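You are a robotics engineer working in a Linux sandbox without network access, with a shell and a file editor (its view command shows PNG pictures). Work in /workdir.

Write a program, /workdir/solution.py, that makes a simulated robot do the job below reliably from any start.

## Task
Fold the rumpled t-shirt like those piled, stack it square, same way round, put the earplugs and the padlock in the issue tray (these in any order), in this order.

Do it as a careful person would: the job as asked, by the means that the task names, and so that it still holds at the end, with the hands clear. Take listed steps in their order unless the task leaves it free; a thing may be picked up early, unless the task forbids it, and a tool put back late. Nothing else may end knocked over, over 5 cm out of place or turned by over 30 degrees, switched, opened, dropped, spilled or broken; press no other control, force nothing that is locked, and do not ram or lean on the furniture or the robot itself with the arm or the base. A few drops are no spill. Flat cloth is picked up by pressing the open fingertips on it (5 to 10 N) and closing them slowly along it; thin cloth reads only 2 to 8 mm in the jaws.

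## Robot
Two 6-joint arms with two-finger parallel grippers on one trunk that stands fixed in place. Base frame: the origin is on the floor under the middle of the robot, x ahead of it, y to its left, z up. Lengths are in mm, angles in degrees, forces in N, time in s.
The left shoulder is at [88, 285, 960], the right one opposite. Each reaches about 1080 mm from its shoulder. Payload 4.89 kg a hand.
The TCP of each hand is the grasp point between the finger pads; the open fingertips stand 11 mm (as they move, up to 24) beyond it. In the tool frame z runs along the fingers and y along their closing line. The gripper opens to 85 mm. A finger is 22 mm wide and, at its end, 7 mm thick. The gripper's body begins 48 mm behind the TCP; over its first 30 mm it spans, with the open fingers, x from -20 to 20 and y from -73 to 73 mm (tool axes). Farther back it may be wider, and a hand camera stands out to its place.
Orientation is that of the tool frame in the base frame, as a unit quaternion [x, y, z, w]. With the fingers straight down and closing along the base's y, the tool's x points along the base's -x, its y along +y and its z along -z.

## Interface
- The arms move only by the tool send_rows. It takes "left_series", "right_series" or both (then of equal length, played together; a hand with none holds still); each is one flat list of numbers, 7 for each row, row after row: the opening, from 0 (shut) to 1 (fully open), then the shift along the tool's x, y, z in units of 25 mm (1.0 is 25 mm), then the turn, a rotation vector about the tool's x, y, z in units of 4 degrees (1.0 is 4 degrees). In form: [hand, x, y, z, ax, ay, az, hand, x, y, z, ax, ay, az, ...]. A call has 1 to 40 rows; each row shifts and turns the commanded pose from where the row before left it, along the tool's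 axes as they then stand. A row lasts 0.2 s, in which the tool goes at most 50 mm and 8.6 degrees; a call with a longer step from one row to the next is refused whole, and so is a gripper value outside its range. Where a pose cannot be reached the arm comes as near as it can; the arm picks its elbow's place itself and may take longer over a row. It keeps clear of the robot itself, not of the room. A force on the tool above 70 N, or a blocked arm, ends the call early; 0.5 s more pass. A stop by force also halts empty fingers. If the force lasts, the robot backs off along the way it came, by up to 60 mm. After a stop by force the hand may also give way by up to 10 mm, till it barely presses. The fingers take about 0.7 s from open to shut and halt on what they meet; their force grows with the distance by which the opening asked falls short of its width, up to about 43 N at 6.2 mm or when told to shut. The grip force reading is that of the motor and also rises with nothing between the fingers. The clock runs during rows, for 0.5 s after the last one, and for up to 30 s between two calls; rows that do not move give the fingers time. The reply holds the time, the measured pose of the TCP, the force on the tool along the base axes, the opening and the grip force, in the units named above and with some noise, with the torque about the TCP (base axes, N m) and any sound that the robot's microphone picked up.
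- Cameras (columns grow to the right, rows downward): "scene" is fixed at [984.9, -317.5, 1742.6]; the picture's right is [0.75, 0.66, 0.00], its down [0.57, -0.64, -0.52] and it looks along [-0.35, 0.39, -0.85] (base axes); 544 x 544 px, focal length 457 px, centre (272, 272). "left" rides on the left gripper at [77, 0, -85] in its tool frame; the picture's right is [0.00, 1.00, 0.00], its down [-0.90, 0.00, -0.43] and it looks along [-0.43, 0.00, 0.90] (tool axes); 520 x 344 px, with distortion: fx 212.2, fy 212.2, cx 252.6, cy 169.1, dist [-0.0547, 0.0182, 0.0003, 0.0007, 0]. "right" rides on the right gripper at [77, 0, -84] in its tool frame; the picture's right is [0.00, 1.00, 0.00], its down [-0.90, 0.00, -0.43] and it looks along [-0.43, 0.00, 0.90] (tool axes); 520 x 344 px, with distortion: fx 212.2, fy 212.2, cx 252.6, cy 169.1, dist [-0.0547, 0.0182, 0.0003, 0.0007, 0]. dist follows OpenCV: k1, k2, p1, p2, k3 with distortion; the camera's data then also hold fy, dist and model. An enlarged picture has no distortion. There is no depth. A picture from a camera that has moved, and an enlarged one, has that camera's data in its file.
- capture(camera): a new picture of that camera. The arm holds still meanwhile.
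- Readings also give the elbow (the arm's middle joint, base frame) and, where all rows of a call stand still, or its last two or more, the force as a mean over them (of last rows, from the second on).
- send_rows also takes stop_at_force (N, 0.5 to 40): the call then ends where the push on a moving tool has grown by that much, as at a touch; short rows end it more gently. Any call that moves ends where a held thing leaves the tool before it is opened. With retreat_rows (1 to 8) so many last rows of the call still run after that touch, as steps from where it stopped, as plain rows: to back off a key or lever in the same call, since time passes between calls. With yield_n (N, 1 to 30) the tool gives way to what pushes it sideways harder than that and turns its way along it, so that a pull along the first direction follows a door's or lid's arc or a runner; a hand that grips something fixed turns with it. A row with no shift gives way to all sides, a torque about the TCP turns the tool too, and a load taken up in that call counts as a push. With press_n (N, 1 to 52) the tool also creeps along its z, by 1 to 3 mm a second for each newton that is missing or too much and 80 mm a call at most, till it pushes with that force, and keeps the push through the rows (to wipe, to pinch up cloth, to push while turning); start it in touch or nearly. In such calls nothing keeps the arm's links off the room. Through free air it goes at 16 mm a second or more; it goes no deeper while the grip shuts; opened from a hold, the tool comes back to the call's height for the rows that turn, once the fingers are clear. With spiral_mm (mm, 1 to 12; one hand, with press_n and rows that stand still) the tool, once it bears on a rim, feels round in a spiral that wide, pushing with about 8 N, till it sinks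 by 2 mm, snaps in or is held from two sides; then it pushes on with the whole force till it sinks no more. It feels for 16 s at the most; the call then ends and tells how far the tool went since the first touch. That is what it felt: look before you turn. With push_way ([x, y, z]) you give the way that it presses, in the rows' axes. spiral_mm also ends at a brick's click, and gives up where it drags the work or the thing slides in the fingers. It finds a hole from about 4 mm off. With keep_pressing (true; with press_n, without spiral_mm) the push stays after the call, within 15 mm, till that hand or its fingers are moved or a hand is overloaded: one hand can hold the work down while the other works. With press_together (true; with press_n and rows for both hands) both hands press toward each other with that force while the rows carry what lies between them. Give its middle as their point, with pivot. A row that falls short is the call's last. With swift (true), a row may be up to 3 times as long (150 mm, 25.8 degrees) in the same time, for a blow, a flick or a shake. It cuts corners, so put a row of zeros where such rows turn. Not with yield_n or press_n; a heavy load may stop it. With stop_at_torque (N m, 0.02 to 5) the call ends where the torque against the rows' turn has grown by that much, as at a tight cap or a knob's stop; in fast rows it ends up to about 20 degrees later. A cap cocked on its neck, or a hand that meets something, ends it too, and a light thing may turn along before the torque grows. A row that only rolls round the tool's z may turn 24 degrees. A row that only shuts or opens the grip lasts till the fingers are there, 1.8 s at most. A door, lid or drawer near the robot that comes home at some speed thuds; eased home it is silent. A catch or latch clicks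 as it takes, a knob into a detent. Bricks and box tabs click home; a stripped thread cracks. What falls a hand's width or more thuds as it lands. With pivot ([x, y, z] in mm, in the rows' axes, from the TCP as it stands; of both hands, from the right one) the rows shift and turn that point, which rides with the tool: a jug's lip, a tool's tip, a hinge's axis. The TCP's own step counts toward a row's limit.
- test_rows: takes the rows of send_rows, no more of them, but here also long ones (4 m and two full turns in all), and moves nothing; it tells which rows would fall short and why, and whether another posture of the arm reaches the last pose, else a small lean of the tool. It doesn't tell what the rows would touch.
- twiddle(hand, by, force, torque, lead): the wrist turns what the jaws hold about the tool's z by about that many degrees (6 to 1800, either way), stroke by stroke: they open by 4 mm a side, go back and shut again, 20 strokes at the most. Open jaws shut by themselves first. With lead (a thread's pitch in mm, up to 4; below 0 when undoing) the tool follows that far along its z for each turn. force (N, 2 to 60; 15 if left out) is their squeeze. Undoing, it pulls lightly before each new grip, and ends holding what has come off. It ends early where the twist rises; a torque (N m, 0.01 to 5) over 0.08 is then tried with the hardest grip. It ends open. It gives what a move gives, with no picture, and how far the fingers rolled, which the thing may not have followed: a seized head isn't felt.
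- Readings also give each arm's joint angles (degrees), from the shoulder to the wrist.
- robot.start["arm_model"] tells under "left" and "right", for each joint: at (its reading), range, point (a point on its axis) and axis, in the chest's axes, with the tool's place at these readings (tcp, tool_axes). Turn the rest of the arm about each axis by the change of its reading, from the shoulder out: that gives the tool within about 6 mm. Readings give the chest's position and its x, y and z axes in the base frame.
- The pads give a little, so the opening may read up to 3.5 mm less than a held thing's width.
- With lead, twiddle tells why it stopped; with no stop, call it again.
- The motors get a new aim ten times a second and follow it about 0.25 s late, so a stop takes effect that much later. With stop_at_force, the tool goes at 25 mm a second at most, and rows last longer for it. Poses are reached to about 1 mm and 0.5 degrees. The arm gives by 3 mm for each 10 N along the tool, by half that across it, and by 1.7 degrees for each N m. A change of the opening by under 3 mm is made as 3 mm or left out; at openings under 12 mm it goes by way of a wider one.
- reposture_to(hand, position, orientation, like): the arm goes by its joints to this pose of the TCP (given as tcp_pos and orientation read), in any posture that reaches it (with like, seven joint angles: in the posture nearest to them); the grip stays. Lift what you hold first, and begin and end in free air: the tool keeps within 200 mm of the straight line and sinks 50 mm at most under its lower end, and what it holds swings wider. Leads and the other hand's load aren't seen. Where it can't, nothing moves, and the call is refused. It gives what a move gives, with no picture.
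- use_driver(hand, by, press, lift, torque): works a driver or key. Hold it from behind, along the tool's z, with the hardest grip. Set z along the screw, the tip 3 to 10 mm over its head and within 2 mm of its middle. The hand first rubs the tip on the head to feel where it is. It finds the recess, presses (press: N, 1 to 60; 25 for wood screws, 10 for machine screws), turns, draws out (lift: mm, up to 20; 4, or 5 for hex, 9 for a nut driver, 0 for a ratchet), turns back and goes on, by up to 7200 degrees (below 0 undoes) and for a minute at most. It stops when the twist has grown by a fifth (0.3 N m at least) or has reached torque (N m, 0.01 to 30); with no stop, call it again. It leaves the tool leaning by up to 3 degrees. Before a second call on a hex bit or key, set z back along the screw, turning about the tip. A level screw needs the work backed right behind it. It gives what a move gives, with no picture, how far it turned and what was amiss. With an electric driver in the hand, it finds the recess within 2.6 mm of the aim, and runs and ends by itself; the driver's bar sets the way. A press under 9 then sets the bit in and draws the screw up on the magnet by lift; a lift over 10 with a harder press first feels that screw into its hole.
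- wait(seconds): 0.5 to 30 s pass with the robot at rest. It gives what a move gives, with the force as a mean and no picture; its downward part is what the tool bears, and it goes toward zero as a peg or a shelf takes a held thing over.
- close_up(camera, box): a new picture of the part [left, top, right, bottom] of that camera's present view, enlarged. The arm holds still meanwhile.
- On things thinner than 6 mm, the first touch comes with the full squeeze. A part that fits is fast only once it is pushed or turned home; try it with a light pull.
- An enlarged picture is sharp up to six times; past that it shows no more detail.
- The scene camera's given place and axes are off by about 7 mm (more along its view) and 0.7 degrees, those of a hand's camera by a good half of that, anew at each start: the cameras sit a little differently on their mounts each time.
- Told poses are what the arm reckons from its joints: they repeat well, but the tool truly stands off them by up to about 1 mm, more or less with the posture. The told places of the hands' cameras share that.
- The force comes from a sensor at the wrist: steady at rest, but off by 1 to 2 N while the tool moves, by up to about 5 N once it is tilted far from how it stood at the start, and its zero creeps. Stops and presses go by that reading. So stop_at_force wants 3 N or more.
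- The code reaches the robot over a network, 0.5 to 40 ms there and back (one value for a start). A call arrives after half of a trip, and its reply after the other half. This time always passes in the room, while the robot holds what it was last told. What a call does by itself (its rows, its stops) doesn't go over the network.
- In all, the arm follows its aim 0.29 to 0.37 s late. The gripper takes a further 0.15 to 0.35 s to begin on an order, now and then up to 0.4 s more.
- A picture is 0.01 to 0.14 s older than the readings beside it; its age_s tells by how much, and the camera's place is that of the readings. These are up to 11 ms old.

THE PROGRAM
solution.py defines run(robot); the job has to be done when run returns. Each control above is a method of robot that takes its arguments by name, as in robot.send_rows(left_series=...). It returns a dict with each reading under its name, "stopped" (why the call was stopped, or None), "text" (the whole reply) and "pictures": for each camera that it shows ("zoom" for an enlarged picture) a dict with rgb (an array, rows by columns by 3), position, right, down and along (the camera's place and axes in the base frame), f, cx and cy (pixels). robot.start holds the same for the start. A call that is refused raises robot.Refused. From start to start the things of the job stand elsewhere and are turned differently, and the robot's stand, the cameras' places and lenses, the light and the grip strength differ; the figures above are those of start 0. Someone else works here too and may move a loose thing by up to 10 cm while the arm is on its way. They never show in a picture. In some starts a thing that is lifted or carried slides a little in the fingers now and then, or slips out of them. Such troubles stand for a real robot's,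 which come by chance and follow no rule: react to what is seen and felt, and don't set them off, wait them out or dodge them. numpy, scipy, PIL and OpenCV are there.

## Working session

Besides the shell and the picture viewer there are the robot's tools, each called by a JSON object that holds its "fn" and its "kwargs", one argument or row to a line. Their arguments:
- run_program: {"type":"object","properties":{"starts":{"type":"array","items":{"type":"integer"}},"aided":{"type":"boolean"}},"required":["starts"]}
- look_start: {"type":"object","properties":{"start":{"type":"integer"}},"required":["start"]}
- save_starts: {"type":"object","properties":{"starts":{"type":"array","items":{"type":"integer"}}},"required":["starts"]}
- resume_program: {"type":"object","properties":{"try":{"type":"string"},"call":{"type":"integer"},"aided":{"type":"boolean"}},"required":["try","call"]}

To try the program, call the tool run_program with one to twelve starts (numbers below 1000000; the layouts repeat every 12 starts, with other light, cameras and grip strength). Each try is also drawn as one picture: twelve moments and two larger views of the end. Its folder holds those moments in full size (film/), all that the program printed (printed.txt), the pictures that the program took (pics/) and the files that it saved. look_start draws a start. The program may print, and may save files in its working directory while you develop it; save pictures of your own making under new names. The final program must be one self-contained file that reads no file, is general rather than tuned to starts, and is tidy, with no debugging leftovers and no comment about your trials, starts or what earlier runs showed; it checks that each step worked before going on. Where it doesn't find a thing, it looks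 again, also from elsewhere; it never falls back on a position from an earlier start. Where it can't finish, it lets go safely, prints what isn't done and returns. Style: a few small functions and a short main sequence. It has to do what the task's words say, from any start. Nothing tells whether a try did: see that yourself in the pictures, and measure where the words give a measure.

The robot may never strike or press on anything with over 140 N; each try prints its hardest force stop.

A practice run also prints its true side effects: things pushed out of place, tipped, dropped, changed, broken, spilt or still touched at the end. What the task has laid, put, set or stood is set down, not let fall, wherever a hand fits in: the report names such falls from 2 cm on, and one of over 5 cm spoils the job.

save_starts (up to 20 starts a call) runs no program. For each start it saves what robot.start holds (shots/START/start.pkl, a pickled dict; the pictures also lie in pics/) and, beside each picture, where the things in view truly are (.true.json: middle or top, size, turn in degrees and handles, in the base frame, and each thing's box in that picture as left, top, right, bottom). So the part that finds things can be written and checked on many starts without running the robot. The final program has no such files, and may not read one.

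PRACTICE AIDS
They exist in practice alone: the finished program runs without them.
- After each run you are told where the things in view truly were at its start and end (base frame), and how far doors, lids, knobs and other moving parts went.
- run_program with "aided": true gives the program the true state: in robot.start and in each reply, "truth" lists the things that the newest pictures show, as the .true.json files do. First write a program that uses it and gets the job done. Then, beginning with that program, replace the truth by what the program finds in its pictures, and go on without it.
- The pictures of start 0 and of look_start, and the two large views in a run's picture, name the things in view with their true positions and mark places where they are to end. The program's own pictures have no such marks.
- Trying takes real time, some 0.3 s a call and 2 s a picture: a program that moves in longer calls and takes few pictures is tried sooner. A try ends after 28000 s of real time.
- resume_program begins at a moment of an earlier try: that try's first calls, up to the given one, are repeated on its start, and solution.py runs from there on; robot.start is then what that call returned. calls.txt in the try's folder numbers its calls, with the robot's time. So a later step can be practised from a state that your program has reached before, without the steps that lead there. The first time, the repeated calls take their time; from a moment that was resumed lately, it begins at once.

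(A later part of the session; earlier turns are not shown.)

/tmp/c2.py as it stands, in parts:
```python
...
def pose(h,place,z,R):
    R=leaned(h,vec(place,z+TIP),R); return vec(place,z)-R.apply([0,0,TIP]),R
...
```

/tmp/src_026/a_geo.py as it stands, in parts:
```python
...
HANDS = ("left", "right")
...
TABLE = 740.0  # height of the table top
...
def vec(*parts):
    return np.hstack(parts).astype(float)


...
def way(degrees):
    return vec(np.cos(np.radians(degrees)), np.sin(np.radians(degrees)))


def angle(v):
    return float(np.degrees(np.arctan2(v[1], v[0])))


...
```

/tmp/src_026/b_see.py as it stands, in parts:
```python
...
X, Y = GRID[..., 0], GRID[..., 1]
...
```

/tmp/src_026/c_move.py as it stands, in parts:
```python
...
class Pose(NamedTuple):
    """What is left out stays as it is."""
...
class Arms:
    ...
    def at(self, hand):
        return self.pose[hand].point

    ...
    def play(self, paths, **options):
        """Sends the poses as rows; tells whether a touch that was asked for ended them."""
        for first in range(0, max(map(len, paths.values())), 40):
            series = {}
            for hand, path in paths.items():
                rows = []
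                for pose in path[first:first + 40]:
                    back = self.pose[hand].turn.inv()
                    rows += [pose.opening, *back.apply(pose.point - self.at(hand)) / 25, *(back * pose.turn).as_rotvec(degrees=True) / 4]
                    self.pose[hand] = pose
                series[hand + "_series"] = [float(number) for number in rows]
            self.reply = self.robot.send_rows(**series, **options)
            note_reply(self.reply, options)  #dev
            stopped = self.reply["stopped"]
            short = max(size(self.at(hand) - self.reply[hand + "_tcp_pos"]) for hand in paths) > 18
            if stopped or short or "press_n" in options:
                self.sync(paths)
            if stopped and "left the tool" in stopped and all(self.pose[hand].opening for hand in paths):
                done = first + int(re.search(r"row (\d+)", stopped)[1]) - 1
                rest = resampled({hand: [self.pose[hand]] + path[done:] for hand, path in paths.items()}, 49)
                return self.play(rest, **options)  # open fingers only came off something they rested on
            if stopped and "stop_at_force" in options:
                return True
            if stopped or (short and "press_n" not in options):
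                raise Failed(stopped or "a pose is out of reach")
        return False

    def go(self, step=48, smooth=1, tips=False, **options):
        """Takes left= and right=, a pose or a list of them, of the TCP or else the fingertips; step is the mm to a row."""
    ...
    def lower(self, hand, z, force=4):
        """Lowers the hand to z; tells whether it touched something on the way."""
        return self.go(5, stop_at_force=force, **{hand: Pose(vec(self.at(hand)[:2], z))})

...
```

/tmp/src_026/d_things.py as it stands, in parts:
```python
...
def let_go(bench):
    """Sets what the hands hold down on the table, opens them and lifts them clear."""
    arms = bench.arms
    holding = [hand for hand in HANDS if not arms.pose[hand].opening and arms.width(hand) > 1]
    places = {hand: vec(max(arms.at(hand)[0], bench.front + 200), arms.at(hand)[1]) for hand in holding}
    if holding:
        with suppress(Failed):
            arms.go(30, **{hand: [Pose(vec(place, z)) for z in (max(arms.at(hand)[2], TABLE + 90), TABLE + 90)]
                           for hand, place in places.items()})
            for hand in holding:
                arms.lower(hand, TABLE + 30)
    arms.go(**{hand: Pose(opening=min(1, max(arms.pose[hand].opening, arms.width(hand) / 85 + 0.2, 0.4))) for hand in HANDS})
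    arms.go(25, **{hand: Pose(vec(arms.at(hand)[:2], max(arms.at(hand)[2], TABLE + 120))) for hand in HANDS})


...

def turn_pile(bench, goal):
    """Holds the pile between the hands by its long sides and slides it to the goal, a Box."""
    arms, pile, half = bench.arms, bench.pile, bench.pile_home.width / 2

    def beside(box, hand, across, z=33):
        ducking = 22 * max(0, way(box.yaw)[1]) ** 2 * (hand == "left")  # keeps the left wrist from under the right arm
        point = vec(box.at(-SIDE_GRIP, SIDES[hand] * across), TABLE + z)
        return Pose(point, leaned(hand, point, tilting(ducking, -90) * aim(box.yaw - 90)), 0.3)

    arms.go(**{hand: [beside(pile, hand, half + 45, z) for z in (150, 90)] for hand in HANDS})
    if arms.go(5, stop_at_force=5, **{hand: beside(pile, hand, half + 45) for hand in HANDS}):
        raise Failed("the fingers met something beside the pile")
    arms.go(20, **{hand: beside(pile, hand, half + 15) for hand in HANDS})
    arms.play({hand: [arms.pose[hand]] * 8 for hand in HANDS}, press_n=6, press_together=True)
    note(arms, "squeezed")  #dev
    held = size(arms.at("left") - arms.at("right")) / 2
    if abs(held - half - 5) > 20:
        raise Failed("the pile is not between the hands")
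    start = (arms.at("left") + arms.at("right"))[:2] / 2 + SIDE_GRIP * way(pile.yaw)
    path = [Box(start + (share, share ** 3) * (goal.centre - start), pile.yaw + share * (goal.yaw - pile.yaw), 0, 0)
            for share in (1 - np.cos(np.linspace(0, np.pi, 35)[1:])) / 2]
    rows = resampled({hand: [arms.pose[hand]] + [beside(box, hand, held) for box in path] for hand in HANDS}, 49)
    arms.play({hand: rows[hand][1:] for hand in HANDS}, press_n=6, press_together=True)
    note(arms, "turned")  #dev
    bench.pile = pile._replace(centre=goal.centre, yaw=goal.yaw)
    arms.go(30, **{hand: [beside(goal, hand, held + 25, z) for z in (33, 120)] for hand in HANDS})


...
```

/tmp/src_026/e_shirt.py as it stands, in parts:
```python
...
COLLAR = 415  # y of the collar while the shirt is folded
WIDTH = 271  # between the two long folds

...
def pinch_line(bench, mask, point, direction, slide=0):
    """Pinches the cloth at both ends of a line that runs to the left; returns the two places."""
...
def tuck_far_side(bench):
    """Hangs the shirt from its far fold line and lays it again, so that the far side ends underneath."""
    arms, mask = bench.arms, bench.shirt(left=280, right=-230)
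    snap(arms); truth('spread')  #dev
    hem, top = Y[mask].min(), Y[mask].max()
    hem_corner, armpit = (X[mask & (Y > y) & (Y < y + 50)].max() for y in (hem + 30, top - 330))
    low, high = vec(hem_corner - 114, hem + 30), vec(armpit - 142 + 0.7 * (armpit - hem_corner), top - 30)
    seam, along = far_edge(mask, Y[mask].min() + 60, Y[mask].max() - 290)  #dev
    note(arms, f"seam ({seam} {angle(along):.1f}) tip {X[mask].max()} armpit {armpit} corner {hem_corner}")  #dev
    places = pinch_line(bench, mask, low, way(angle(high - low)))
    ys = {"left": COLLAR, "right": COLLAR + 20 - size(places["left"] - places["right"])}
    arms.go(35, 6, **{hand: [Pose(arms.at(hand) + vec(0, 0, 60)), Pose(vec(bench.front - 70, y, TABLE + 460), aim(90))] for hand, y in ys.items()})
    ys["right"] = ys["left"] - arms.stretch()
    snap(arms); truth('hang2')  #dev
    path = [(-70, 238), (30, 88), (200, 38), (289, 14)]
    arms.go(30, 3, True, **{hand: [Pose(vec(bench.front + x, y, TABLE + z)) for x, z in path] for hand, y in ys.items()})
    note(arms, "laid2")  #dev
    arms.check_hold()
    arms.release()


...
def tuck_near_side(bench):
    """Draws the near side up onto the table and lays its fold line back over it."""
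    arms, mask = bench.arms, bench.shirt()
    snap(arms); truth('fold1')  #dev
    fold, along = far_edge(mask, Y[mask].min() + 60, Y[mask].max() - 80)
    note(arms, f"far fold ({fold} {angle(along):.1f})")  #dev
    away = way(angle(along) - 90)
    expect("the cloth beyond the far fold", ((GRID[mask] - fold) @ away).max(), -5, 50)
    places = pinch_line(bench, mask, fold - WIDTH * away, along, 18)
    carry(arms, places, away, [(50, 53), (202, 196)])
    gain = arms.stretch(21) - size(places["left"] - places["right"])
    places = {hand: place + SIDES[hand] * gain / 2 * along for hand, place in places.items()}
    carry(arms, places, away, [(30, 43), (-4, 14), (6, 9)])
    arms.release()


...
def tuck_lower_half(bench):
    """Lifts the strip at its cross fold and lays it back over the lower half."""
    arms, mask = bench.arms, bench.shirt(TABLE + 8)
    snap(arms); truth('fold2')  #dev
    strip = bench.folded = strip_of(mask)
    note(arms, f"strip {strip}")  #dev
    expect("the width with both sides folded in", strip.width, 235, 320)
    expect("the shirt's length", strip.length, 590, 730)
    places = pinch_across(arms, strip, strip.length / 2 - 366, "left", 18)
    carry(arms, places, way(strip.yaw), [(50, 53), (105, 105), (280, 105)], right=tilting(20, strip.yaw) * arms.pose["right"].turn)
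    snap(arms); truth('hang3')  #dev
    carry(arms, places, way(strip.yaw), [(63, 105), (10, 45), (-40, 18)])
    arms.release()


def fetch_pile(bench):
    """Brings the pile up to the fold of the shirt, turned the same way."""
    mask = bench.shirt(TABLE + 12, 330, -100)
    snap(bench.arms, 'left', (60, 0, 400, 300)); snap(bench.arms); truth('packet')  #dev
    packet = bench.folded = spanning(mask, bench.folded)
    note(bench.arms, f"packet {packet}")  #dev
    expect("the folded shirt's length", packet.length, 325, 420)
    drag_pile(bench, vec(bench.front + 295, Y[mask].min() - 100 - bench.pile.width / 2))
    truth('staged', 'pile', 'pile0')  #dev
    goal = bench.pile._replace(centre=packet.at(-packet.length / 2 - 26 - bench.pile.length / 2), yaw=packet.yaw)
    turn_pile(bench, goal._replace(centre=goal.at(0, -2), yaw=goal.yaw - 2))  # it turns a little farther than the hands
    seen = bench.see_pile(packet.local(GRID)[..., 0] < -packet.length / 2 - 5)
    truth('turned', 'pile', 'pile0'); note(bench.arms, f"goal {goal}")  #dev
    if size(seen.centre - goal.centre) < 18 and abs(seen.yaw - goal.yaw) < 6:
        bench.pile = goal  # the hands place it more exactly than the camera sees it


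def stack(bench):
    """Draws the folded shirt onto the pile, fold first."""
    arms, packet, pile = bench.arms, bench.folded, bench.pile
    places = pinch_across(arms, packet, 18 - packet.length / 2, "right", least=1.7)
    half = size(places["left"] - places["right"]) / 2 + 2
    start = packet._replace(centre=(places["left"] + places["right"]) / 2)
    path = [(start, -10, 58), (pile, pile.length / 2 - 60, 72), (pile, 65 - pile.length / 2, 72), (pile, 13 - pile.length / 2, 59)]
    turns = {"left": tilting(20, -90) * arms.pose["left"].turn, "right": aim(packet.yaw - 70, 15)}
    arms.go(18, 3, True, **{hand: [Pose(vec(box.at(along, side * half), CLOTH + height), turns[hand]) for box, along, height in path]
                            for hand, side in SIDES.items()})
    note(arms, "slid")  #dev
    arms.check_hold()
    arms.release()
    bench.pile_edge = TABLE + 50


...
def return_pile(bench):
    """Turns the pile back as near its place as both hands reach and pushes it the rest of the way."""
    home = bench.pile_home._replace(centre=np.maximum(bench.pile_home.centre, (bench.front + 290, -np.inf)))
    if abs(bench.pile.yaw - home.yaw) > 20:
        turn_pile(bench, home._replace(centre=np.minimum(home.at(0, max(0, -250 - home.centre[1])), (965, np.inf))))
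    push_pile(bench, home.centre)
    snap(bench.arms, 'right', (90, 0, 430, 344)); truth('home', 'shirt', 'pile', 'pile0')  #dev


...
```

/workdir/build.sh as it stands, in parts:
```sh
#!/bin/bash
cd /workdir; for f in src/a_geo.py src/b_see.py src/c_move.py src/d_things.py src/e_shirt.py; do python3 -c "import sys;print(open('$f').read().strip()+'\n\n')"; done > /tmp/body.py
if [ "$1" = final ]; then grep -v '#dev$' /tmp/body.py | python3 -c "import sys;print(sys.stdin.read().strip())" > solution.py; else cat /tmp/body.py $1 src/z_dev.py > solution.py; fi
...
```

```bash
cd /workdir; cat src/b_see.py
```

```text
# ---------------------------------------------------------------- seeing

CELL = 2
GRID = np.stack(np.meshgrid(np.arange(440, 1400, CELL), np.arange(-900, 960, CELL), indexing="ij"), -1).astype(float)
X, Y = GRID[..., 0], GRID[..., 1]


def balanced(rgb):
    """The colours without the camera's cast: what is nearly grey becomes grey."""
    rgb = rgb.astype(np.float32) + 1
    red, blue = rgb[..., 0], rgb[..., 2]
    greys = rgb[(red < 1.3 * blue) & (blue < 1.8 * red) & (red > 40) & (rgb.max(2) < 245)]
    return rgb / np.median(greys / greys.mean(1, keepdims=True), axis=0) if len(greys) > 500 else rgb


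def top_view(picture, z):
    """The picture laid onto the level plane at height z; zero where it does not see."""
    rays = np.dstack([GRID, np.full_like(X, z)]) - picture["position"]
    depth = np.maximum(rays @ picture["along"], 1)
    x, y = rays @ picture["right"] / depth, rays @ picture["down"] / depth
    if picture.get("dist") is not None:
        k1, k2, p1, p2, k3 = picture["dist"]
        r2 = np.minimum(x * x + y * y, 4)
        k = 1 + k1 * r2 + k2 * r2 ** 2 + k3 * r2 ** 3
        x, y = x * k + 2 * p1 * x * y + p2 * (r2 + 2 * x * x), y * k + p1 * (r2 + 2 * y * y) + 2 * p2 * x * y
    column = picture["cx"] - 0.5 + picture["f"] * x
    row = picture["cy"] - 0.5 + picture.get("fy", picture["f"]) * y
    return cv2.remap(balanced(picture["rgb"]), column.astype(np.float32), row.astype(np.float32), cv2.INTER_LINEAR)


def mosaic(pictures, z):
    """One top view in which each place is taken from the camera nearest to it."""
    views = np.array([top_view(p, z) for p in pictures], np.float32)
    nearest = np.argmin([abs(Y - p["position"][1]) for p in pictures], axis=0)
    return cv2.GaussianBlur(np.take_along_axis(views, nearest[None, ..., None], 0)[0], (0, 0), 0.8)


def coloured(view, colour):
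    red, green, blue = np.moveaxis(view, 2, 0)
    if colour == "blue":
        return (blue - red > 0.3 * blue + 4) & (blue - green > 0.15 * blue)
    low, high, least = {"red": (-0.4, 0.19, 0.16), "orange": (0.2, 0.52, 0.42), "yellow": (0.6, 1.15, 0.3)}[colour]
    warmth = red - blue
    return (warmth > least * red + 6) & (green - blue > low * warmth) & (green - blue < high * warmth)


def blobs(mask, least):
    """The patches of the mask that cover at least so many mm2, largest first."""
    labels, _ = ndimage.label(ndimage.binary_opening(mask, iterations=2))
    areas = np.bincount(labels.ravel())[1:] * CELL ** 2
    return [ndimage.binary_fill_holes(labels == i + 1) for i in np.argsort(-areas) if areas[i] >= least]


def box_of(mask, near=0.0):
    """The least rectangle round the mask, with the yaw of its longer side taken close to near."""
    centre, (a, b), yaw = cv2.minAreaRect(GRID[mask].astype(np.float32))
    return Box(vec(centre), near + wrap(yaw + 90 * (b > a) - near), max(a, b) + CELL, min(a, b) + CELL)


def spanning(mask, box):
    """The box, its two ends moved to those of the mask."""
    low, high = np.percentile(box.local(GRID[mask])[:, 0], (0.3, 99.7))
    return box._replace(centre=box.at((low + high) / 2), length=high - low + 2 * CELL)


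def strip_of(mask):
    """The rectangle of folded cloth that lies lengthwise to the left, judged by its long sides."""
    columns = np.flatnonzero(mask.any(0) & (Y[0] > Y[mask].min() + 40) & (Y[0] < Y[mask].max() - 70))
    near, far = np.array([X[mask[:, j], j][[0, -1]] for j in columns]).T
    slope, middle = np.polyfit(Y[0, columns], (near + far) / 2, 1)
    return spanning(mask, Box(vec(middle, 0), angle((slope, 1)), 0, np.median(far - near) + CELL))


def long_axis(mask):
    """The mask's middle and the direction, to the left, in which it is longest."""
    axis = np.linalg.eigh(np.cov(GRID[mask].T))[1][:, 1]
    return Box(GRID[mask].mean(0), angle(axis) % 180, 0, 0)


def step_strength(pictures, axis, region):
    """For each place along an axis, how clear a straight step between greys crosses the region there."""
    view = mosaic(pictures, TABLE)
    grey = (view.min(2) > 0) & (view.max(2) < 1.45 * view.min(2))
    region = region & ndimage.binary_erosion(grey, iterations=8)
    slope = ndimage.gaussian_filter(np.gradient(np.log(view + 10), axis=axis), (1 + 4 * axis, 5 - 4 * axis, 0))
    strength = (np.sqrt(np.linalg.norm(slope, axis=2)) * region).sum(1 - axis) / np.maximum(region.sum(1 - axis), 60)
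    return np.maximum(strength - ndimage.percentile_filter(strength, 35, 25), 0)


def find_table(pictures, scene, pile):
    """The x of the table's front edge and the y of its right end, which lie just beyond the pile."""
    xs, ys, (near, right) = X[:, 0], Y[0], pile.corners().min(0)
    roughly = ndimage.maximum_filter(step_strength([scene], 0, abs(Y) < 550), 21)
    front = xs[np.argmax(step_strength(pictures, 0, abs(Y) < 550) * roughly * (xs < near))]
    steps = ndimage.gaussian_filter1d(np.sqrt(step_strength(pictures, 1, (X > front + 10) & (X < front + 330))), 3)
    apart = TABLE_LENGTH // CELL
    return float(front), float(ys[np.argmax((steps[:-apart] + steps[apart:]) * (abs(ys[:-apart] - right + 100) < 70))])


def find_pile(pictures, last=None, region=True, z=TABLE + 24):
    """The pile's outline, its yaw toward the collar: the squarest patch of cloth, or that nearest its last place."""
    patches = blobs(coloured(mosaic(pictures, z), "orange") & region, 60000)
    boxes = [box_of(patch, last.yaw if last else 0) for patch in patches]
    fills = [patch.sum() * CELL ** 2 / (box.length * box.width) for patch, box in zip(patches, boxes)]
    boxes = [(size(box.centre - last.centre) if last else -fill, box) for box, fill in zip(boxes, fills) if fill > 0.78]
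    return min(boxes, key=lambda pair: pair[0])[1] if boxes else None


def find_tray(pictures):
    patches = blobs(coloured(mosaic(pictures, TABLE + 30), "blue") & (X < 1200), 12000)
    return next((box for box in map(box_of, patches) if 170 < box.length < 250 and 120 < box.width < 200), None)


def find_item(pictures, colour, region):
    """The outline of the thing of that colour, its length toward the padlock's shackle."""
    view = mosaic(pictures, TABLE + 20)
    for cloth in blobs(coloured(view, "orange"), 20000):
        region = region & ~cloth
    patches = blobs(ndimage.binary_closing(coloured(view, colour), iterations=2) & region, 500)
    box = next((box for box in map(box_of, patches) if box.length < 90 and box.width > 17), None)
    if box is None or colour != "red":
        return box
    grey = np.log(mosaic(pictures, TABLE + 11).mean(2) + 10)
    bare = (view.min(2) > 0) & ~ndimage.binary_dilation(view[..., 0] > 1.4 * view[..., 2], iterations=3)
    busy = np.hypot(*np.gradient(grey)) * bare

    def shackle(turn):
        along, across = np.moveaxis(box._replace(yaw=box.yaw + turn).local(GRID), 2, 0)
        return np.percentile(busy[(along > 26) & (along < 54) & (abs(across) < 17)], 60)

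    return box._replace(yaw=box.yaw + max((0, 90, 180, 270), key=shackle))


def ends(mask, point, direction):
    """The two ends of the longest stretch of a line that lies in the mask."""
    steps = np.arange(-900.0, 900.0)
    cells = (point + steps[:, None] * direction - GRID[0, 0]) / CELL
    labels, count = ndimage.label(ndimage.binary_closing(ndimage.map_coordinates(mask, cells.T, order=0), np.ones(25)))
    if not count:
        raise Failed("the shirt is not where it was laid")
    steps = steps[labels == 1 + np.argmax(np.bincount(labels)[1:])]
    return point + steps[0] * direction, point + steps[-1] * direction


def far_edge(mask, low, high):
    """A point on the mask's far edge between two y, and the edge's direction to the left."""
    points = np.array([(X[mask[:, j], j].max() + 1, Y[0, j]) for j in np.flatnonzero(mask.any(0)) if low < Y[0, j] < high])
    if len(points) < 60:
        raise Failed("the shirt shows no straight edge")
    dx, dy, x, y = cv2.fitLine(points.astype(np.float32), cv2.DIST_WELSCH, 5, 0.01, 0.01).ravel()
    return vec(x, y), vec(dx, dy) * np.sign(dy)
```

```bash
cd /workdir; grep -n -B6 -A14 "FAILED" runs/026_start111/log.txt | cut -c1-260 | head -120; cat dev/nums.py; cat dev/ret.py; cat dev/fin.py
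```

```text
85-    turned pile [720, -196, 769] 0.0
86-    turned pile0 [725, -178, 749] -3.0
87-#201 t=350.9 w=1948 goal (centre=([ 720., -191.]), yaw=88.7, length=358.4, width=291.1)
88-#201 t=350.9 w=1948 == (stack)
89-#204 t=358.5 w=2007 touch | l [609, 41, 778] F[0, 1, 2] w42.4 g0.3 | r [825, 29, 778] F[0, 1, 3] w42.4 g0.9
90-  stopped: stopped in row 1 (left hand): the held thing left the tool; the commanded pose is now the measured one
91:#205 t=360.1 w=2034 FAILED stack: stopped in row 1 (left hand): the held thing left the tool; the commanded pose is now the measured one
92-  CLOSE -25 body/cam [772.  40. 830.] [825.  30. 830.]
93-  CLOSE -20 body/cam [772.  40. 820.] [825.  30. 830.]
94-  CLOSE -27 body/cam [772.  39. 788.] [825.  30. 780.]
95-  CLOSE -23 body/cam [772.  39. 788.] [826.  31. 792.]
96-  CLOSE -25 body/cam [772.  39. 860.] [826.  31. 860.]
97-#213 t=377.4 w=2409 touch | l [608, 39, 769] F[0, 0, 1] w43.2 g0.0 | r [826, 29, 779] F[1, 1, 3] w41.6 g0.0
98-#214 t=383.1 w=2509 shut | l [609, 38, 769] F[-2, 1, 7] w2.1 g26.1 | r [826, 29, 777] F[-1, 0, 7] w8.3 g12.4
99-#215 t=386.0 w=2557 again | l [609, 38, 769] F[-2, 1, 7] w2.1 g25.4 | r [825, 28, 780] F[0, 1, 3] w7.3 g25.7
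100-#216 t=392.1 w=2652 slid | l [598, -344, 815] F[0, 0, 0] w1.6 g26.0 | r [819, -362, 821] F[0, 2, 1] w7.3 g26.0
101-#218 t=394.9 w=2677 == (check_stack)
102-#221 t=399.4 w=2683 pile (centre=([ 730., -200.]), yaw=88.3, length=363.0, width=297.6)
103-    stacked own [[634, -286, 783], [772, -110, 785], [712, -132, 780], [773, -163, 805]] neck [763, -35, 781] open 0.26 top 842.0 corners [[631, -41, 800], [591, -357, 781], [862, -367, 786], [900, -80, 748]]
104-    stacked pile [719, -203, 769] 0.0
105-    stacked pile0 [725, -181, 749] -3.0
--
128-#268 t=474.8 w=2923 gripped | l [690, 330, 1255] F[0, 1, 0] w85.3 g0.0 | r [610, -478, 767] F[1, 0, 0] w39.3 g25.9
129-#270 t=481.8 w=2933 set down | l [690, 330, 1255] F[0, 1, 0] w85.3 g0.1 | r [742, 11, 771] F[0, 0, 0] w39.3 g25.7
130-#289 t=502.8 w=2956 padlock (centre=([ 617., -553.]), yaw=180.0, length=52.0, width=44.0) seen (centre=([ 613., -555.]), yaw=180.0, length=44.0, width=44.0)
131-#291 t=504.1 w=2958 padlock (centre=([ 613., -555.]), yaw=180.0, length=44.0, width=44.0) seen (centre=([ 612., -553.]), yaw=180.0, length=46.0, width=44.0)
132-#294 t=509.4 w=2962 gripped | l [689, 329, 1255] F[0, 1, 0] w85.3 g0.1 | r [612, -552, 767] F[1, 0, 0] w40.0 g26.0
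133-  stopped: stopped in row 5 (right hand): the held thing left the tool; the commanded pose is now the measured one
134:#295 t=511.0 w=2964 FAILED move_item: stopped in row 5 (right hand): the held thing left the tool; the commanded pose is now the measured one
135-#302 t=519.0 w=2971 padlock (centre=([ 618., -549.]), yaw=180.0, length=52.0, width=46.0) seen (centre=([ 615., -552.]), yaw=180.0, length=46.0, width=44.0)
136-#304 t=520.4 w=2973 padlock (centre=([ 615., -552.]), yaw=180.0, length=46.0, width=44.0) seen (centre=([ 613., -551.]), yaw=175.6, length=45.8, width=45.8)
137-#307 t=525.7 w=2977 gripped | l [690, 331, 1255] F[0, 1, 0] w85.3 g0.1 | r [615, -550, 767] F[1, 0, 0] w40.0 g26.0
138-#309 t=532.9 w=2984 set down | l [690, 331, 1255] F[0, 0, 0] w85.3 g0.1 | r [652, 12, 770] F[0, 0, 0] w40.0 g26.0
139-#320 t=544.3 w=2996 tray (centre=([696.,  10.]), yaw=0.0, length=202.0, width=154.0) goal (centre=([848., 449.]), yaw=-16.6, length=212.6, width=158.3)
140-#323 t=550.7 w=3001 tray gripped | l [696, 81, 777] F[0, 0, 0] w2.9 g21.1 | r [690, -330, 1256] F[1, 0, 0] w85.3 g0.1
141-#329 t=562.5 w=3012 tray (centre=([845., 449.]), yaw=-16.5, length=211.7, width=155.2) goal (centre=([848., 449.]), yaw=-16.6, length=212.6, width=158.3)
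142-#329 t=562.5 w=3012 == (clear_hands)
143-    end own [[817, -316, 783], [996, -448, 785], [972, -388, 780], [944, -451, 804]] neck [1071, -435, 781] open 0.26 top 842.0 corners [[745, -273, 781], [744, -549, 786], [1063, -533, 778], [1060, -303, 800]]
144-    end earplugs [891, 432, 755] -107.0
145-    end padlock [799, 442, 754] 163.0
146-    end pile [915, -392, 769] -86.0
147-    end pile0 [940, -387, 749] -86.0
148-    end tray [849, 446, 757] -107.0
import sys,glob,re,numpy as np,os
def nums(s): return [float(v) for v in re.findall(r'-?\d+\.?\d*',s)]
for d in sorted(glob.glob(f'/workdir/runs/{sys.argv[1]}_*'),key=lambda p:int(re.findall(r'\d+',p)[-1])):
    L=open(d+'/log.txt').read().split('\n'); g=lambda k:next((nums(l.split(k,1)[1]) for l in L if k in l),None)
    def across(p,c,yaw): return (np.array(p[:2])-c[:2])@[np.sin(np.radians(yaw)),-np.cos(np.radians(yaw))]
    o=os.path.basename(d)[9:]
    if g('length ('): o+=f" len {g('length (')[0]:.0f}"
    s,t=g(' seam ('),g('spread own')
    if s: o+=f" | seam yaw {s[2]} neck {across(t[12:],np.array(s),s[2]):.0f} H2 {across(t[3:],np.array(s),s[2]):.0f} line {g(' line (')[4]:.0f}"
    s,t=g('far fold ('),g('fold1 own')
    if s: o+=f" | fold1 yaw {s[2]} neck {across(t[12:],np.array(s),s[2]):.0f} H2 {across(t[3:],np.array(s),s[2]):.0f}"
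    s,t=g(' strip ('),g('fold2 own')
    if s: o+=f" | strip {s[3]:.0f}x{s[4]:.0f} top y {s[1]+s[3]/2:.0f} neck {across(t[12:],np.array(s),s[2]):.0f} z {t[-1]:.0f}"
    s,t=g(' packet ('),g('packet own')
    if s: o+=f" | packet {s[3]:.0f}x{s[4]:.0f} neck {across(t[12:],np.array(s),s[2]):.0f} z {t[16]:.0f} hem y {t[1]-s[1]+s[3]/2:.0f},{t[4]-s[1]+s[3]/2:.0f}"
    print(o)
import sys,glob,re,numpy as np,os
nums=lambda t:[float(v) for v in re.findall(r'-?\d+\.?\d*',t)]
def local(S,P):
    a=np.radians(P[3]+90); u=np.array([np.cos(a),np.sin(a)]); v=np.array([u[1],-u[0]])
    q=np.array(S[:15]).reshape(5,3)[:,:2]-P[:2]; return np.c_[q@u,q@v]
for run in sys.argv[1].split(','):
  for d in sorted(glob.glob(f'/workdir/runs/{run}_*'),key=lambda p:int(re.findall(r'\d+',p)[-1])):
    L=open(d+'/log.txt').read().split('\n'); st=[]
    for i,l in enumerate(L):
        if re.match(r'\s+(stacked|back) own',l): st.append((nums(l),nums(L[i+1]),nums(L[i+2].split('pile0')[1])))
    if len(st)<2: continue
    ref=local(*st[0][:2]); out=''
    for S,P,P0 in st[1:]:
        m=(local(S,P)-ref).mean(0); lo=local(P0[:3]*5,P)[0]
        out+=f' | shirt {m[0]:3.0f} {m[1]:3.0f} low {lo[0]:2.0f} {lo[1]:3.0f} {P0[3]-P[3]:2.0f} at {P[0]:.0f} {P[1]:.0f} {P[3]+90:.0f}'
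    k=[i for i,l in enumerate(L) if '(return_pile)' in l][0]
    sq=nums(next(l for l in L[k:] if 'squeezed' in l).split('|',1)[1]); t=nums(next(l for l in L[k:] if ' turned |' in l).split('|',1)[1])
    f=lambda n:'%.0f/%.0f d%.0f'%(np.hypot(*n[3:5]),np.hypot(*n[11:13]),np.hypot(n[0]-n[8],n[1]-n[9]))
    print(os.path.basename(d)[9:],'x%.0f'%sq[8],f(sq),'>',f(t),'hands %.0f'%(np.degrees(np.arctan2(t[1]-t[9],t[0]-t[8]))-90),out)
import sys,glob,os,re; sys.path.insert(0,'/workdir/dev')
from vis import *
# usage: fin.py run stage(stacked|home) cols [starts] [scale]: zoom laid onto the pile's top in the pile's frame, with the top slab's true outline
run,stage,cols=sys.argv[1],sys.argv[2],int(sys.argv[3]); only=[int(i) for i in sys.argv[4].split(',')] if len(sys.argv)>4 and sys.argv[4]!='-' else None
s=float(sys.argv[5]) if len(sys.argv)>5 else .9
nums=lambda t:[float(v) for v in re.findall(r'-?\d+\.?\d*',t)]
ims=[]
for d in sorted(glob.glob(f'/workdir/runs/{run}_*'),key=lambda p:int(re.findall(r'\d+',p)[-1])):
    if only and int(re.findall(r'\d+',d)[-1]) not in only: continue
    L=open(d+'/log.txt').read().split('\n'); g=lambda k:next((nums(l.split(k,1)[1]) for l in L if k in l),None)
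    P,P0,S=g(stage+' pile ['),g(stage+' pile0 ['),g(stage+' own')
    zs=sorted(glob.glob(d+'/pics/*zoom.png'),key=lambda f:int(os.path.basename(f).split('_')[0]))
    if not P or len(zs)<2: continue
    p=load(zs[1 if stage=='stacked' else 2]); c=np.array(P[:2]); a=np.radians(P[3]+90); u=np.array([np.cos(a),np.sin(a)]); v=np.array([u[1],-u[0]])
    A,B=np.meshgrid(np.arange(240,-240,-s),np.arange(-200,200,s),indexing='ij')
    W=c+A[...,None]*u+B[...,None]*v
    uv=np.nan_to_num(project(p,np.dstack([W,np.full_like(A,786)])),nan=-9).astype(np.float32)
    im=np.ascontiguousarray(cv2.remap(p['rgb'],uv[...,0]-.5,uv[...,1]-.5,cv2.INTER_CUBIC))
    px=lambda al,ac:(int((ac+200)/s),int((240-al)/s))
    cv2.rectangle(im,px(186,-143),px(-186,143),(255,255,255),1)
    loc=lambda q:((np.array(q[:2])-c)@u,(np.array(q[:2])-c)@v)
    pts=[loc(S[i:i+2]) for i in (0,3,6,9,12)]; cs=[loc(S[i:i+2]) for i in (17,20,23,26)]
    for q in pts: cv2.circle(im,px(*q),3,(0,255,0),1)
    for q in cs: cv2.circle(im,px(*q),3,(0,255,255),-1)
    cv2.putText(im,f'{os.path.basename(d)[9:]} top {S[16]:.0f}',(10,20),0,.6,(255,255,255),2); ims.append(im)
    print(os.path.basename(d)[9:],'top',S[16],'open',S[15],'neck',np.round(pts[4]),'corners',np.round(cs).astype(int).tolist(),'hem',np.round(pts[:2]).astype(int).tolist(),'low slab',np.round(loc(P0)),P0[3]-P[3])
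sheet(ims,cols,'/workdir/pics/t.png',1)
```

```bash
cd /workdir; python3 dev/nums.py 026; python3 dev/ret.py 026; grep -h -E "squeezed|turned \|" runs/026_start1*/log.txt | cut -c1-200
```

```text
108 len 566 | seam yaw 93.0 neck -269 H2 5 line 650 | fold1 yaw 90.0 neck -135 H2 -119 | strip 660x274 top y 431 neck -6 z 777 | packet 356x274 neck -8 z 789 hem y 15,46
109 len 541 | seam yaw 91.8 neck -263 H2 10 line 633 | fold1 yaw 91.1 neck -134 H2 -116 | strip 665x280 top y 441 neck 5 z 765 | packet 358x280 neck -3 z 785 hem y 30,51
110 len 557 | seam yaw 94.0 neck -265 H2 10 line 653 | fold1 yaw 87.9 neck -142 H2 -104 | strip 676x278 top y 433 neck -6 z 763 | packet 362x278 neck 4 z 787 hem y 58,50
111 len 554 | seam yaw 96.3 neck -273 H2 -5 line 639 | fold1 yaw 89.6 neck -140 H2 -95 | strip 672x272 top y 441 neck -10 z 765 | packet 364x272 neck 5 z 790 hem y 39,35
112 len 540 | seam yaw 94.7 neck -268 H2 -5 line 628 | fold1 yaw 92.1 neck -124 H2 -114 | strip 656x280 top y 444 neck 9 z 766 | packet 349x280 neck 5 z 785 hem y 43,34
113 len 549 | seam yaw 93.1 neck -274 H2 4 line 637 | fold1 yaw 90.0 neck -140 H2 -105 | strip 668x276 top y 419 neck -9 z 768 | packet 357x276 neck -12 z 792 hem y 44,52
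114 len 639 | seam yaw 90.6 neck -275 H2 -0 line 640 | fold1 yaw 89.7 neck -160 H2 -111 | strip 672x268 top y 443 neck -32 z 765 | packet 357x268 neck -36 z 789 hem y 28,48
115 len 601 | seam yaw 96.6 neck -262 H2 -2 line 587 | fold1 yaw 90.6 neck -166 H2 -121 | strip 674x278 top y 448 neck -30 z 770 | packet 362x278 neck -28 z 792 hem y 39,95
116 len 543 | seam yaw 93.5 neck -249 H2 -9 line 622 | fold1 yaw 89.3 neck -123 H2 -100 | strip 662x274 top y 439 neck 13 z 763 | packet 360x274 neck 11 z 786 hem y 54,47
117 len 544 | seam yaw 94.3 neck -227 H2 -1 line 635 | fold1 yaw 89.8 neck -147 H2 -102 | strip 666x276 top y 426 neck -8 z 765 | packet 356x276 neck -11 z 784 hem y 33,44
118 len 561 | seam yaw 88.1 neck -280 H2 16 line 636 | fold1 yaw 90.0 neck -125 H2 -104 | strip 676x282 top y 444 neck 9 z 764 | packet 366x282 neck 23 z 781 hem y 37,53
119 len 557 | seam yaw 91.5 neck -252 H2 1 line 631 | fold1 yaw 89.7 neck -139 H2 -102 | strip 667x274 top y 452 neck -6 z 767 | packet 354x274 neck -7 z 782 hem y 34,39
108 x946 4/3 d305 > 9/6 d307 hands 7  | shirt   2   3 low 34  -5 -3 at 896 -253 10 | shirt   3   4 low 34  -7 -3 at 917 -359 9
109 x978 5/6 d303 > 6/4 d310 hands -1  | shirt  -1  -0 low 16  10 -4 at 970 -253 -4 | shirt  -1   8 low 17  -3 -4 at 984 -433 3 | shirt  -1   9 low 16  -8 -4 at 983 -511 7
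110 x909 5/5 d307 > 6/6 d308 hands -9  | shirt  -4 -13 low 23   5  1 at 965 -258 -9 | shirt  -5 -14 low 22  -6  2 at 950 -429 -8 | shirt  -5 -13 low 22  -6  1 at 940 -499 -7
111 x874 5/6 d308 > 7/5 d309 hands 4  | shirt -13   3 low 25  -5  0 at 909 -249 7 | shirt -14   7 low 25  -3  0 at 915 -392 4
112 x884 4/6 d306 > 1/0 d311 hands 11  | shirt   1   1 low 11   1 -1 at 840 -254 16 | shirt   1   3 low 13  -2 -2 at 869 -423 13 | shirt   0   5 low 13  -5 -2 at 881 -502 10
113 x880 7/4 d304 > 7/6 d305 hands -3  | shirt   0  -4 low 16   3 -1 at 863 -250 -1 | shirt   1  -4 low 16   4  0 at 860 -292 -3
114 x952 4/3 d304 > 7/6 d313 hands -4  | shirt   1   0 low 18   9 -3 at 968 -253 -6 | shirt   1   2 low 18   4 -2 at 969 -397 -4
115 x930 2/3 d304 > 9/6 d309 hands 3  | shirt   0  -2 low 16   0 -3 at 916 -252 4 | shirt  -1   2 low 16  -4 -2 at 915 -355 4
116 x895 11/1 d335 > 9/5 d332 hands -1  | shirt   3   1 low  3  -3  6 at 899 -237 17 | shirt   4  -0 low  2  -3  6 at 916 -372 19
117 x991 1/4 d309 > 6/5 d311 hands 6  | shirt  -0  -2 low 21  -4  0 at 969 -255 4 | shirt   0  -1 low 21 -10  0 at 991 -375 8
118 x961 1/2 d308 > 6/5 d310 hands 3  | shirt -16  14 low 24  -4  0 at 990 -244 6 | shirt -15  14 low 23  -7  0 at 997 -269 6 | shirt -14  14 low 10  -7  1 at 1057 -279 3
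119 x885 3/6 d303 > 1/0 d314 hands 14  | shirt  -0   1 low 12   5 -2 at 862 -249 20 | shirt  -1   6 low 12   5 -2 at 905 -416 20 | shirt  -1  10 low 12   6 -2 at 921 -502 21
#175 t=293.7 w=1843 squeezed | l [869, -94, 775] F[0, 5, 0] w25.6 g0.1 | r [913, -400, 772] F[0, -6, -1] w25.2 g0.1
#176 t=301.2 w=1867 turned | l [644, -222, 775] F[-4, 0, 0] w25.6 g0.0 | r [947, -213, 774] F[5, -2, 1] w25.2 g0.1
#196 t=351.9 w=2515 squeezed | l [641, -221, 771] F[-4, -1, 0] w25.2 g0.0 | r [946, -212, 773] F[3, -1, 0] w25.6 g0.1
#197 t=359.5 w=2637 turned | l [863, -102, 777] F[-4, 8, 7] w25.6 g1.4 | r [902, -407, 773] F[2, -6, -1] w25.6 g0.2
#190 t=315.1 w=1690 squeezed | l [938, -72, 774] F[0, 6, 2] w25.9 g0.8 | r [935, -382, 772] F[1, -5, 0] w25.9 g0.4
#191 t=322.6 w=1715 turned | l [679, -210, 774] F[-4, 0, 1] w25.9 g0.1 | r [979, -199, 775] F[7, 0, 1] w25.6 g0.0
#211 t=372.7 w=2461 squeezed | l [675, -206, 772] F[-5, 2, 2] w25.2 g1.0 | r [978, -199, 773] F[6, 0, 0] w25.9 g0.1
#212 t=380.2 w=2606 turned | l [933, -95, 777] F[-4, 5, 9] w26.5 g1.5 | r [927, -405, 773] F[1, -4, 0] w25.9 g0.0
#196 t=341.8 w=1831 squeezed | l [904, -95, 777] F[-1, 6, 2] w26.1 g0.2 | r [863, -401, 773] F[-1, -5, 0] w25.2 g0.2
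#197 t=349.3 w=1861 turned | l [602, -219, 772] F[-4, 1, 2] w26.1 g0.3 | r [906, -233, 774] F[5, -1, 0] w25.2 g0.1
#216 t=391.3 w=2391 squeezed | l [602, -218, 772] F[-5, 0, -1] w25.2 g0.2 | r [909, -235, 773] F[5, -1, 0] w26.1 g0.4
#217 t=398.8 w=2557 turned | l [948, -97, 773] F[-1, 6, -1] w25.2 g0.5 | r [898, -401, 773] F[0, -6, 0] w26.1 g0.5
#196 t=337.9 w=1928 squeezed | l [831, -82, 774] F[0, 6, 2] w26.0 g0.1 | r [852, -386, 773] F[1, -6, 0] w26.0 g0.4
#197 t=345.5 w=1941 turned | l [568, -214, 773] F[-4, 1, 2] w26.0 g0.2 | r [872, -224, 774] F[6, -1, 0] w25.5 g0.0
#226 t=410.1 w=2724 squeezed | l [566, -215, 772] F[-5, 1, 1] w26.0 g0.4 | r [874, -224, 772] F[6, 0, -1] w26.0 g0.0
#227 t=417.6 w=2825 turned | l [877, -99, 772] F[0, 7, -1] w26.0 g0.1 | r [896, -407, 772] F[0, -5, -2] w26.0 g0.5
#197 t=339.1 w=2117 squeezed | l [799, -84, 773] F[0, 0, 0] w25.9 g0.1 | r [868, -388, 774] F[0, -2, 0] w25.9 g0.1
#198 t=346.6 w=2125 turned | l [580, -207, 774] F[-5, -1, 1] w25.7 g0.0 | r [885, -193, 773] F[6, -1, 0] w25.9 g0.2
#218 t=394.1 w=2692 squeezed | l [578, -205, 772] F[-4, -1, 1] w25.2 g0.0 | r [884, -194, 773] F[6, 0, 0] w25.9 g0.4
#219 t=401.6 w=2791 turned | l [790, -109, 774] F[0, 1, 0] w25.7 g0.0 | r [852, -414, 773] F[0, 0, 0] w25.9 g0.1
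#190 t=318.6 w=1722 squeezed | l [843, -89, 772] F[1, 6, 2] w25.2 g0.2 | r [830, -395, 773] F[-1, -7, 0] w25.7 g0.2
#191 t=326.2 w=1746 turned | l [577, -227, 772] F[-7, 2, 0] w25.2 g0.6 | r [881, -224, 774] F[6, -1, -1] w25.9 g0.0
#211 t=373.5 w=2148 squeezed | l [576, -226, 772] F[-6, 3, 5] w25.2 g0.5 | r [880, -223, 772] F[4, 0, -1] w25.2 g0.1
#212 t=381.1 w=2397 turned | l [840, -97, 771] F[0, 7, -1] w25.2 g0.1 | r [824, -402, 774] F[-1, -6, 0] w25.7 g0.0
#174 t=291.6 w=1554 squeezed | l [908, -69, 773] F[0, 5, -1] w25.5 g0.5 | r [894, -377, 774] F[0, -6, 0] w25.5 g0.3
#175 t=299.2 w=1572 turned | l [648, -203, 775] F[-5, 0, 3] w25.5 g0.0 | r [951, -208, 775] F[5, -2, 1] w25.2 g0.0
#194 t=339.8 w=1859 squeezed | l [648, -202, 774] F[-4, 0, 1] w26.0 g1.3 | r [952, -210, 773] F[3, 0, -1] w26.0 g0.1
#195 t=347.3 w=1985 turned | l [949, -92, 772] F[-3, 6, 0] w26.0 g0.6 | r [925, -404, 773] F[0, -6, 1] w26.0 g0.1
#202 t=363.6 w=2153 squeezed | l [866, -78, 773] F[-2, 6, 0] w25.9 g1.0 | r [894, -384, 774] F[1, -5, 1] w25.2 g0.1
#203 t=371.2 w=2197 turned | l [626, -211, 772] F[-6, 2, 0] w25.6 g0.4 | r [930, -206, 775] F[6, 0, 0] w25.2 g0.1
#223 t=417.2 w=2685 squeezed | l [626, -212, 773] F[-2, 0, 0] w25.2 g0.0 | r [930, -206, 772] F[3, 1, 1] w25.6 g0.1
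#224 t=424.8 w=2787 turned | l [876, -98, 772] F[-3, 9, 0] w25.6 g0.4 | r [894, -406, 774] F[2, -6, 0] w25.6 g0.3
#188 t=299.7 w=1580 squeezed | l [843, -72, 773] F[0, 7, 0] w25.5 g0.1 | r [842, -378, 773] F[0, -6, 0] w25.5 g0.3
#189 t=307.1 w=1605 turned | l [580, -205, 773] F[-5, 1, 0] w25.5 g0.0 | r [883, -209, 774] F[7, 0, 0] w26.1 g0.2
#208 t=347.7 w=1950 squeezed | l [560, -203, 768] F[-11, 1, 2] w25.2 g0.1 | r [895, -208, 771] F[-1, 0, 0] w25.2 g0.0
#209 t=355.2 w=2069 turned | l [873, -83, 782] F[-3, 8, 6] w25.5 g0.9 | r [866, -415, 773] F[0, -5, 1] w25.2 g0.2
#189 t=313.1 w=1631 squeezed | l [911, -97, 777] F[-2, 6, 2] w26.0 g0.2 | r [964, -403, 773] F[1, -8, 0] w25.6 g0.1
#190 t=320.6 w=1666 turned | l [688, -230, 773] F[-5, 0, 1] w26.0 g0.3 | r [989, -228, 775] F[4, -3, 1] w25.2 g0.0
#210 t=368.1 w=2135 squeezed | l [682, -227, 770] F[-1, -1, 0] w26.0 g0.1 | r [991, -226, 772] F[3, -2, 1] w25.6 g0.1
#211 t=375.6 w=2397 turned | l [912, -101, 774] F[-3, 5, 3] w22.8 g0.5 | r [946, -410, 774] F[2, -5, 1] w26.0 g0.2
#188 t=348.2 w=2224 squeezed | l [921, -82, 773] F[-1, 6, 1] w25.1 g0.1 | r [946, -393, 771] F[1, -6, -1] w25.1 g0.7
#189 t=355.8 w=2342 turned | l [657, -212, 774] F[-5, 1, 1] w25.1 g0.0 | r [961, -211, 774] F[6, -2, 0] w25.1 g0.0
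#208 t=396.2 w=2675 squeezed | l [653, -210, 771] F[-1, 0, 0] w25.8 g0.1 | r [961, -211, 773] F[1, -2, 0] w25.5 g0.1
#209 t=403.8 w=2779 turned | l [930, -97, 772] F[0, 6, 0] w25.8 g0.5 | r [945, -407, 772] F[0, -5, -1] w25.5 g0.3
#188 t=333.5 w=1813 squeezed | l [800, -70, 775] F[-2, 4, 2] w25.9 g0.9 | r [875, -367, 771] F[2, -5, -1] w25.9 g0.2
#189 t=341.0 w=1830 turned | l [583, -192, 772] F[-3, 0, 2] w25.6 g0.2 | r [886, -197, 774] F[6, -1, -1] w25.9 g0.0
#209 t=385.3 w=2462 squeezed | l [582, -191, 770] F[-3, 1, 2] w25.6 g0.1 | r [885, -196, 773] F[6, -1, -1] w25.3 g0.0
#210 t=392.8 w=2600 turned | l [790, -111, 774] F[-1, 1, 0] w25.6 g0.0 | r [864, -416, 773] F[0, 0, 0] w25.3 g0.1
```

```bash
cd /workdir; cat > /tmp/e27.py <<'EOF'
import sys; sys.path.insert(0,'dev'); from ed import sub
sub('c_move.py',
'''        """Sends the poses as rows; tells whether a touch that was asked for ended them."""
''','''        """Sends the poses as rows; tells whether a touch that was asked for ended them."""
        carrying = any(not any(pose.opening for pose in [self.pose[hand], *path]) for hand, path in paths.items())
''',
'''"left the tool" in stopped and all(self.pose[hand].opening for hand in paths):''','''"left the tool" in stopped and not carrying:''',
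'''# open fingers only came off something they rested on''','''# the fingers only came off something they rested on''')
sub('d_things.py',
'''    places = {hand: vec(max(arms.at(hand)[0], bench.front + 200), arms.at(hand)[1]) for hand in holding}
    if holding:
        with suppress(Failed):
            arms.go(30, **{hand: [Pose(vec(place, z)) for z in (max(arms.at(hand)[2], TABLE + 90), TABLE + 90)]
                           for hand, place in places.items()})
            for hand in holding:
                arms.lower(hand, TABLE + 30)
''','''    with suppress(Failed):
        if any(arms.at(hand)[0] < bench.front or arms.at(hand)[2] > TABLE + 160 for hand in holding):
            inward = vec(max(0, bench.front + 200 - min(arms.at(hand)[0] for hand in holding)), 0)
            arms.go(30, **{hand: [Pose(vec(arms.at(hand)[:2] + inward, z)) for z in (max(arms.at(hand)[2], TABLE + 90), TABLE + 90)]
                           for hand in holding})
        for hand in holding:
            arms.lower(hand, TABLE + 30)
''',
'def turn_pile(bench, goal):','def turn_pile(bench, goal, force):',
'[arms.pose[hand]] * 8 for hand in HANDS}, press_n=6,','[arms.pose[hand]] * 12 for hand in HANDS}, press_n=force,',
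'rows[hand][1:] for hand in HANDS}, press_n=6,','rows[hand][1:] for hand in HANDS}, press_n=force,')
sub('e_shirt.py',
'WIDTH = 271  # between the two long folds','WIDTH = 264  # between the two long folds, halfway along\nTAPER = 1.9  # degrees by which they close toward the hem, so that the upper half hides the lower',
'''    places = pinch_line(bench, mask, fold - WIDTH * away, along, 18)
''','''    middle = fold + ((Y[mask].min() + Y[mask].max()) / 2 - fold[1]) / along[1] * along - WIDTH * away
    places = pinch_line(bench, mask, middle, way(angle(along) + TAPER), 18)
''',
'armpit - 142 +','armpit - 145 +',
'strip.length / 2 - 366','strip.length / 2 - 373',
'(pile, 13 - pile.length / 2, 59)','(pile, 13 - pile.length / 2, 59)',
'yaw=goal.yaw - 2))','yaw=goal.yaw - 2.5), 6)',
'(965, np.inf))))','(965, np.inf))), 11)')
EOF
python3 /tmp/e27.py; ./build.sh; cat /tmp/d.py | head -50; python3 /tmp/d.py 2>&1 | tail -20; python3 dev/fin.py 026 stacked 4
```

```text
931 solution.py
import sys; sys.path.insert(0,'/workdir/dev')
from dry import *
G,r,st=setup(0,12); a=G['Arms'](r); b=G['Bench'](a)
attempt(G['clear_table'],b)
st['idx']=('002','003')
class P:
    pass
oc=a.capture
def cap(h):
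    if a.at('right')[2]<950 and h=='right': return load('/workdir/runs/009_start12/pics/032_right.png')
    return oc(h)
a.capture=cap
attempt(G['spread'],b); a.capture=oc
st['idx']=('049','050'); b.see_pile()
for idx,f in ((('049','050'),'tuck_far_side'),(('068','069'),'tuck_near_side'),(('084','085'),'tuck_lower_half')):
    st['idx']=idx; attempt(G[f],b)
st['idx']=('100','101'); G['drag_pile']=lambda *a:None; tp=G['turn_pile']
G['turn_pile']=lambda b,g:(attempt(tp,b,g))
attempt(G['fetch_pile'],b); attempt(G['stack'],b); attempt(G['check_stack'],b); attempt(G['return_pile'],b); attempt(G['let_go'],b)
print(open('/tmp/log.txt').read()[-6000:])
    back own [[758, 264, 743], [861, 79, 755], [821, 199, 741], [827, 369, 741]] neck [894, 227, 742] open 0.26 top 804.0
#177 t=250.4 w=5 push touch | l [690, 380, 1255] F[0, 0, 0] w85.0 g20 | r [1071, -521, 750] F[0, 0, 0] w59.49999999999999 g20
#179 t=252.8 w=5 pushed | l [690, 380, 1255] F[0, 0, 0] w85.0 g20 | r [1032, -449, 754] F[0, 0, 0] w59.49999999999999 g20
#183 t=257.2 w=5 pile (centre=([ 977., -359.]), yaw=7.8, length=341.2, width=277.9)
    back own [[758, 264, 743], [861, 79, 755], [821, 199, 741], [827, 369, 741]] neck [894, 227, 742] open 0.26 top 804.0
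#185 t=264.2 w=5 push touch | l [690, 380, 1255] F[0, 0, 0] w85.0 g20 | r [1071, -521, 750] F[0, 0, 0] w59.49999999999999 g20
#187 t=266.6 w=5 pushed | l [690, 380, 1255] F[0, 0, 0] w85.0 g20 | r [1032, -449, 754] F[0, 0, 0] w59.49999999999999 g20
#191 t=271.0 w=5 pile (centre=([ 977., -359.]), yaw=7.8, length=341.2, width=277.9)
    back own [[758, 264, 743], [861, 79, 755], [821, 199, 741], [827, 369, 741]] neck [894, 227, 742] open 0.26 top 804.0
#193 t=278.0 w=5 push touch | l [690, 380, 1255] F[0, 0, 0] w85.0 g20 | r [1071, -521, 750] F[0, 0, 0] w59.49999999999999 g20
#195 t=280.4 w=5 pushed | l [690, 380, 1255] F[0, 0, 0] w85.0 g20 | r [1032, -449, 754] F[0, 0, 0] w59.49999999999999 g20
#199 t=284.8 w=5 pile (centre=([ 977., -359.]), yaw=7.8, length=341.2, width=277.9)
    back own [[758, 264, 743], [861, 79, 755], [821, 199, 741], [827, 369, 741]] neck [894, 227, 742] open 0.26 top 804.0
#201 t=291.8 w=5 push touch | l [690, 380, 1255] F[0, 0, 0] w85.0 g20 | r [1071, -521, 750] F[0, 0, 0] w59.49999999999999 g20
#203 t=294.2 w=5 pushed | l [690, 380, 1255] F[0, 0, 0] w85.0 g20 | r [1032, -449, 754] F[0, 0, 0] w59.49999999999999 g20
#207 t=298.6 w=5 pile (centre=([ 977., -359.]), yaw=7.8, length=341.2, width=277.9)
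    back own [[758, 264, 743], [861, 79, 755], [821, 199, 741], [827, 369, 741]] neck [894, 227, 742] open 0.26 top 804.0
#209 t=305.6 w=5 push touch | l [690, 380, 1255] F[0, 0, 0] w85.0 g20 | r [1071, -521, 750] F[0, 0, 0] w59.49999999999999 g20
#211 t=308.0 w=5 pushed | l [690, 380, 1255] F[0, 0, 0] w85.0 g20 | r [1032, -449, 754] F[0, 0, 0] w59.49999999999999 g20

108 top 817.0 open 0.27 neck [174.   4.] corners [[152, 151], [168, -128], [-143, -142], [-166, 122]] hem [[137, -48], [122, 50]] low slab [35.  2.] -6.0
109 top 813.0 open 0.3 neck [152. -14.] corners [[143, 155], [139, -137], [-180, -141], [-179, 139]] hem [[113, -78], [105, 42]] low slab [16.  9.] -6.0
110 top 813.0 open 0.31 neck [152.  -3.] corners [[140, 145], [137, -130], [-177, -148], [-189, 138]] hem [[100, -101], [104, 33]] low slab [17.  8.] -3.0
111 top 842.0 open 0.26 neck [168.  44.] corners [[162, -88], [-154, -128], [-164, 143], [123, 181]] hem [[-83, -85], [93, 53]] low slab [22.  6.] -3.0
112 top 817.0 open 0.3 neck [162.  10.] corners [[134, 166], [162, -126], [-170, -143], [-171, 131]] hem [[104, -48], [116, 40]] low slab [15.  2.] -4.0
113 top 815.0 open 0.3 neck [158. -11.] corners [[140, 150], [147, -130], [-162, -145], [-176, 140]] hem [[89, -60], [107, 47]] low slab [17.  2.] -2.0
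114 top 816.0 open 0.29 neck [166. -35.] corners [[148, 130], [150, -145], [-158, -144], [-165, 125]] hem [[119, -63], [110, 33]] low slab [17.  7.] -4.0
115 top 818.0 open 0.3 neck [176. -50.] corners [[156, 147], [165, -141], [-170, -139], [-148, 141]] hem [[118, -76], [84, 23]] low slab [17.  3.] -3.0
116 top 813.0 open 0.31 neck [165.  24.] corners [[150, 147], [154, -128], [-177, -132], [-177, 134]] hem [[99, -76], [111, 39]] low slab [19.  5.] -3.0
117 top 813.0 open 0.3 neck [155. -22.] corners [[143, 125], [146, -136], [-181, -138], [-175, 147]] hem [[101, -91], [105, 33]] low slab [19. 12.] -5.0
118 top 817.0 open 0.31 neck [161.  16.] corners [[141, 162], [143, -128], [-172, -140], [-185, 144]] hem [[123, -81], [97, 88]] low slab [17. 11.] -6.0
119 top 817.0 open 0.29 neck [156.  -1.] corners [[138, 136], [143, -136], [-174, -135], [-177, 134]] hem [[97, -56], [99, 54]] low slab [19.  6.] -4.0
```

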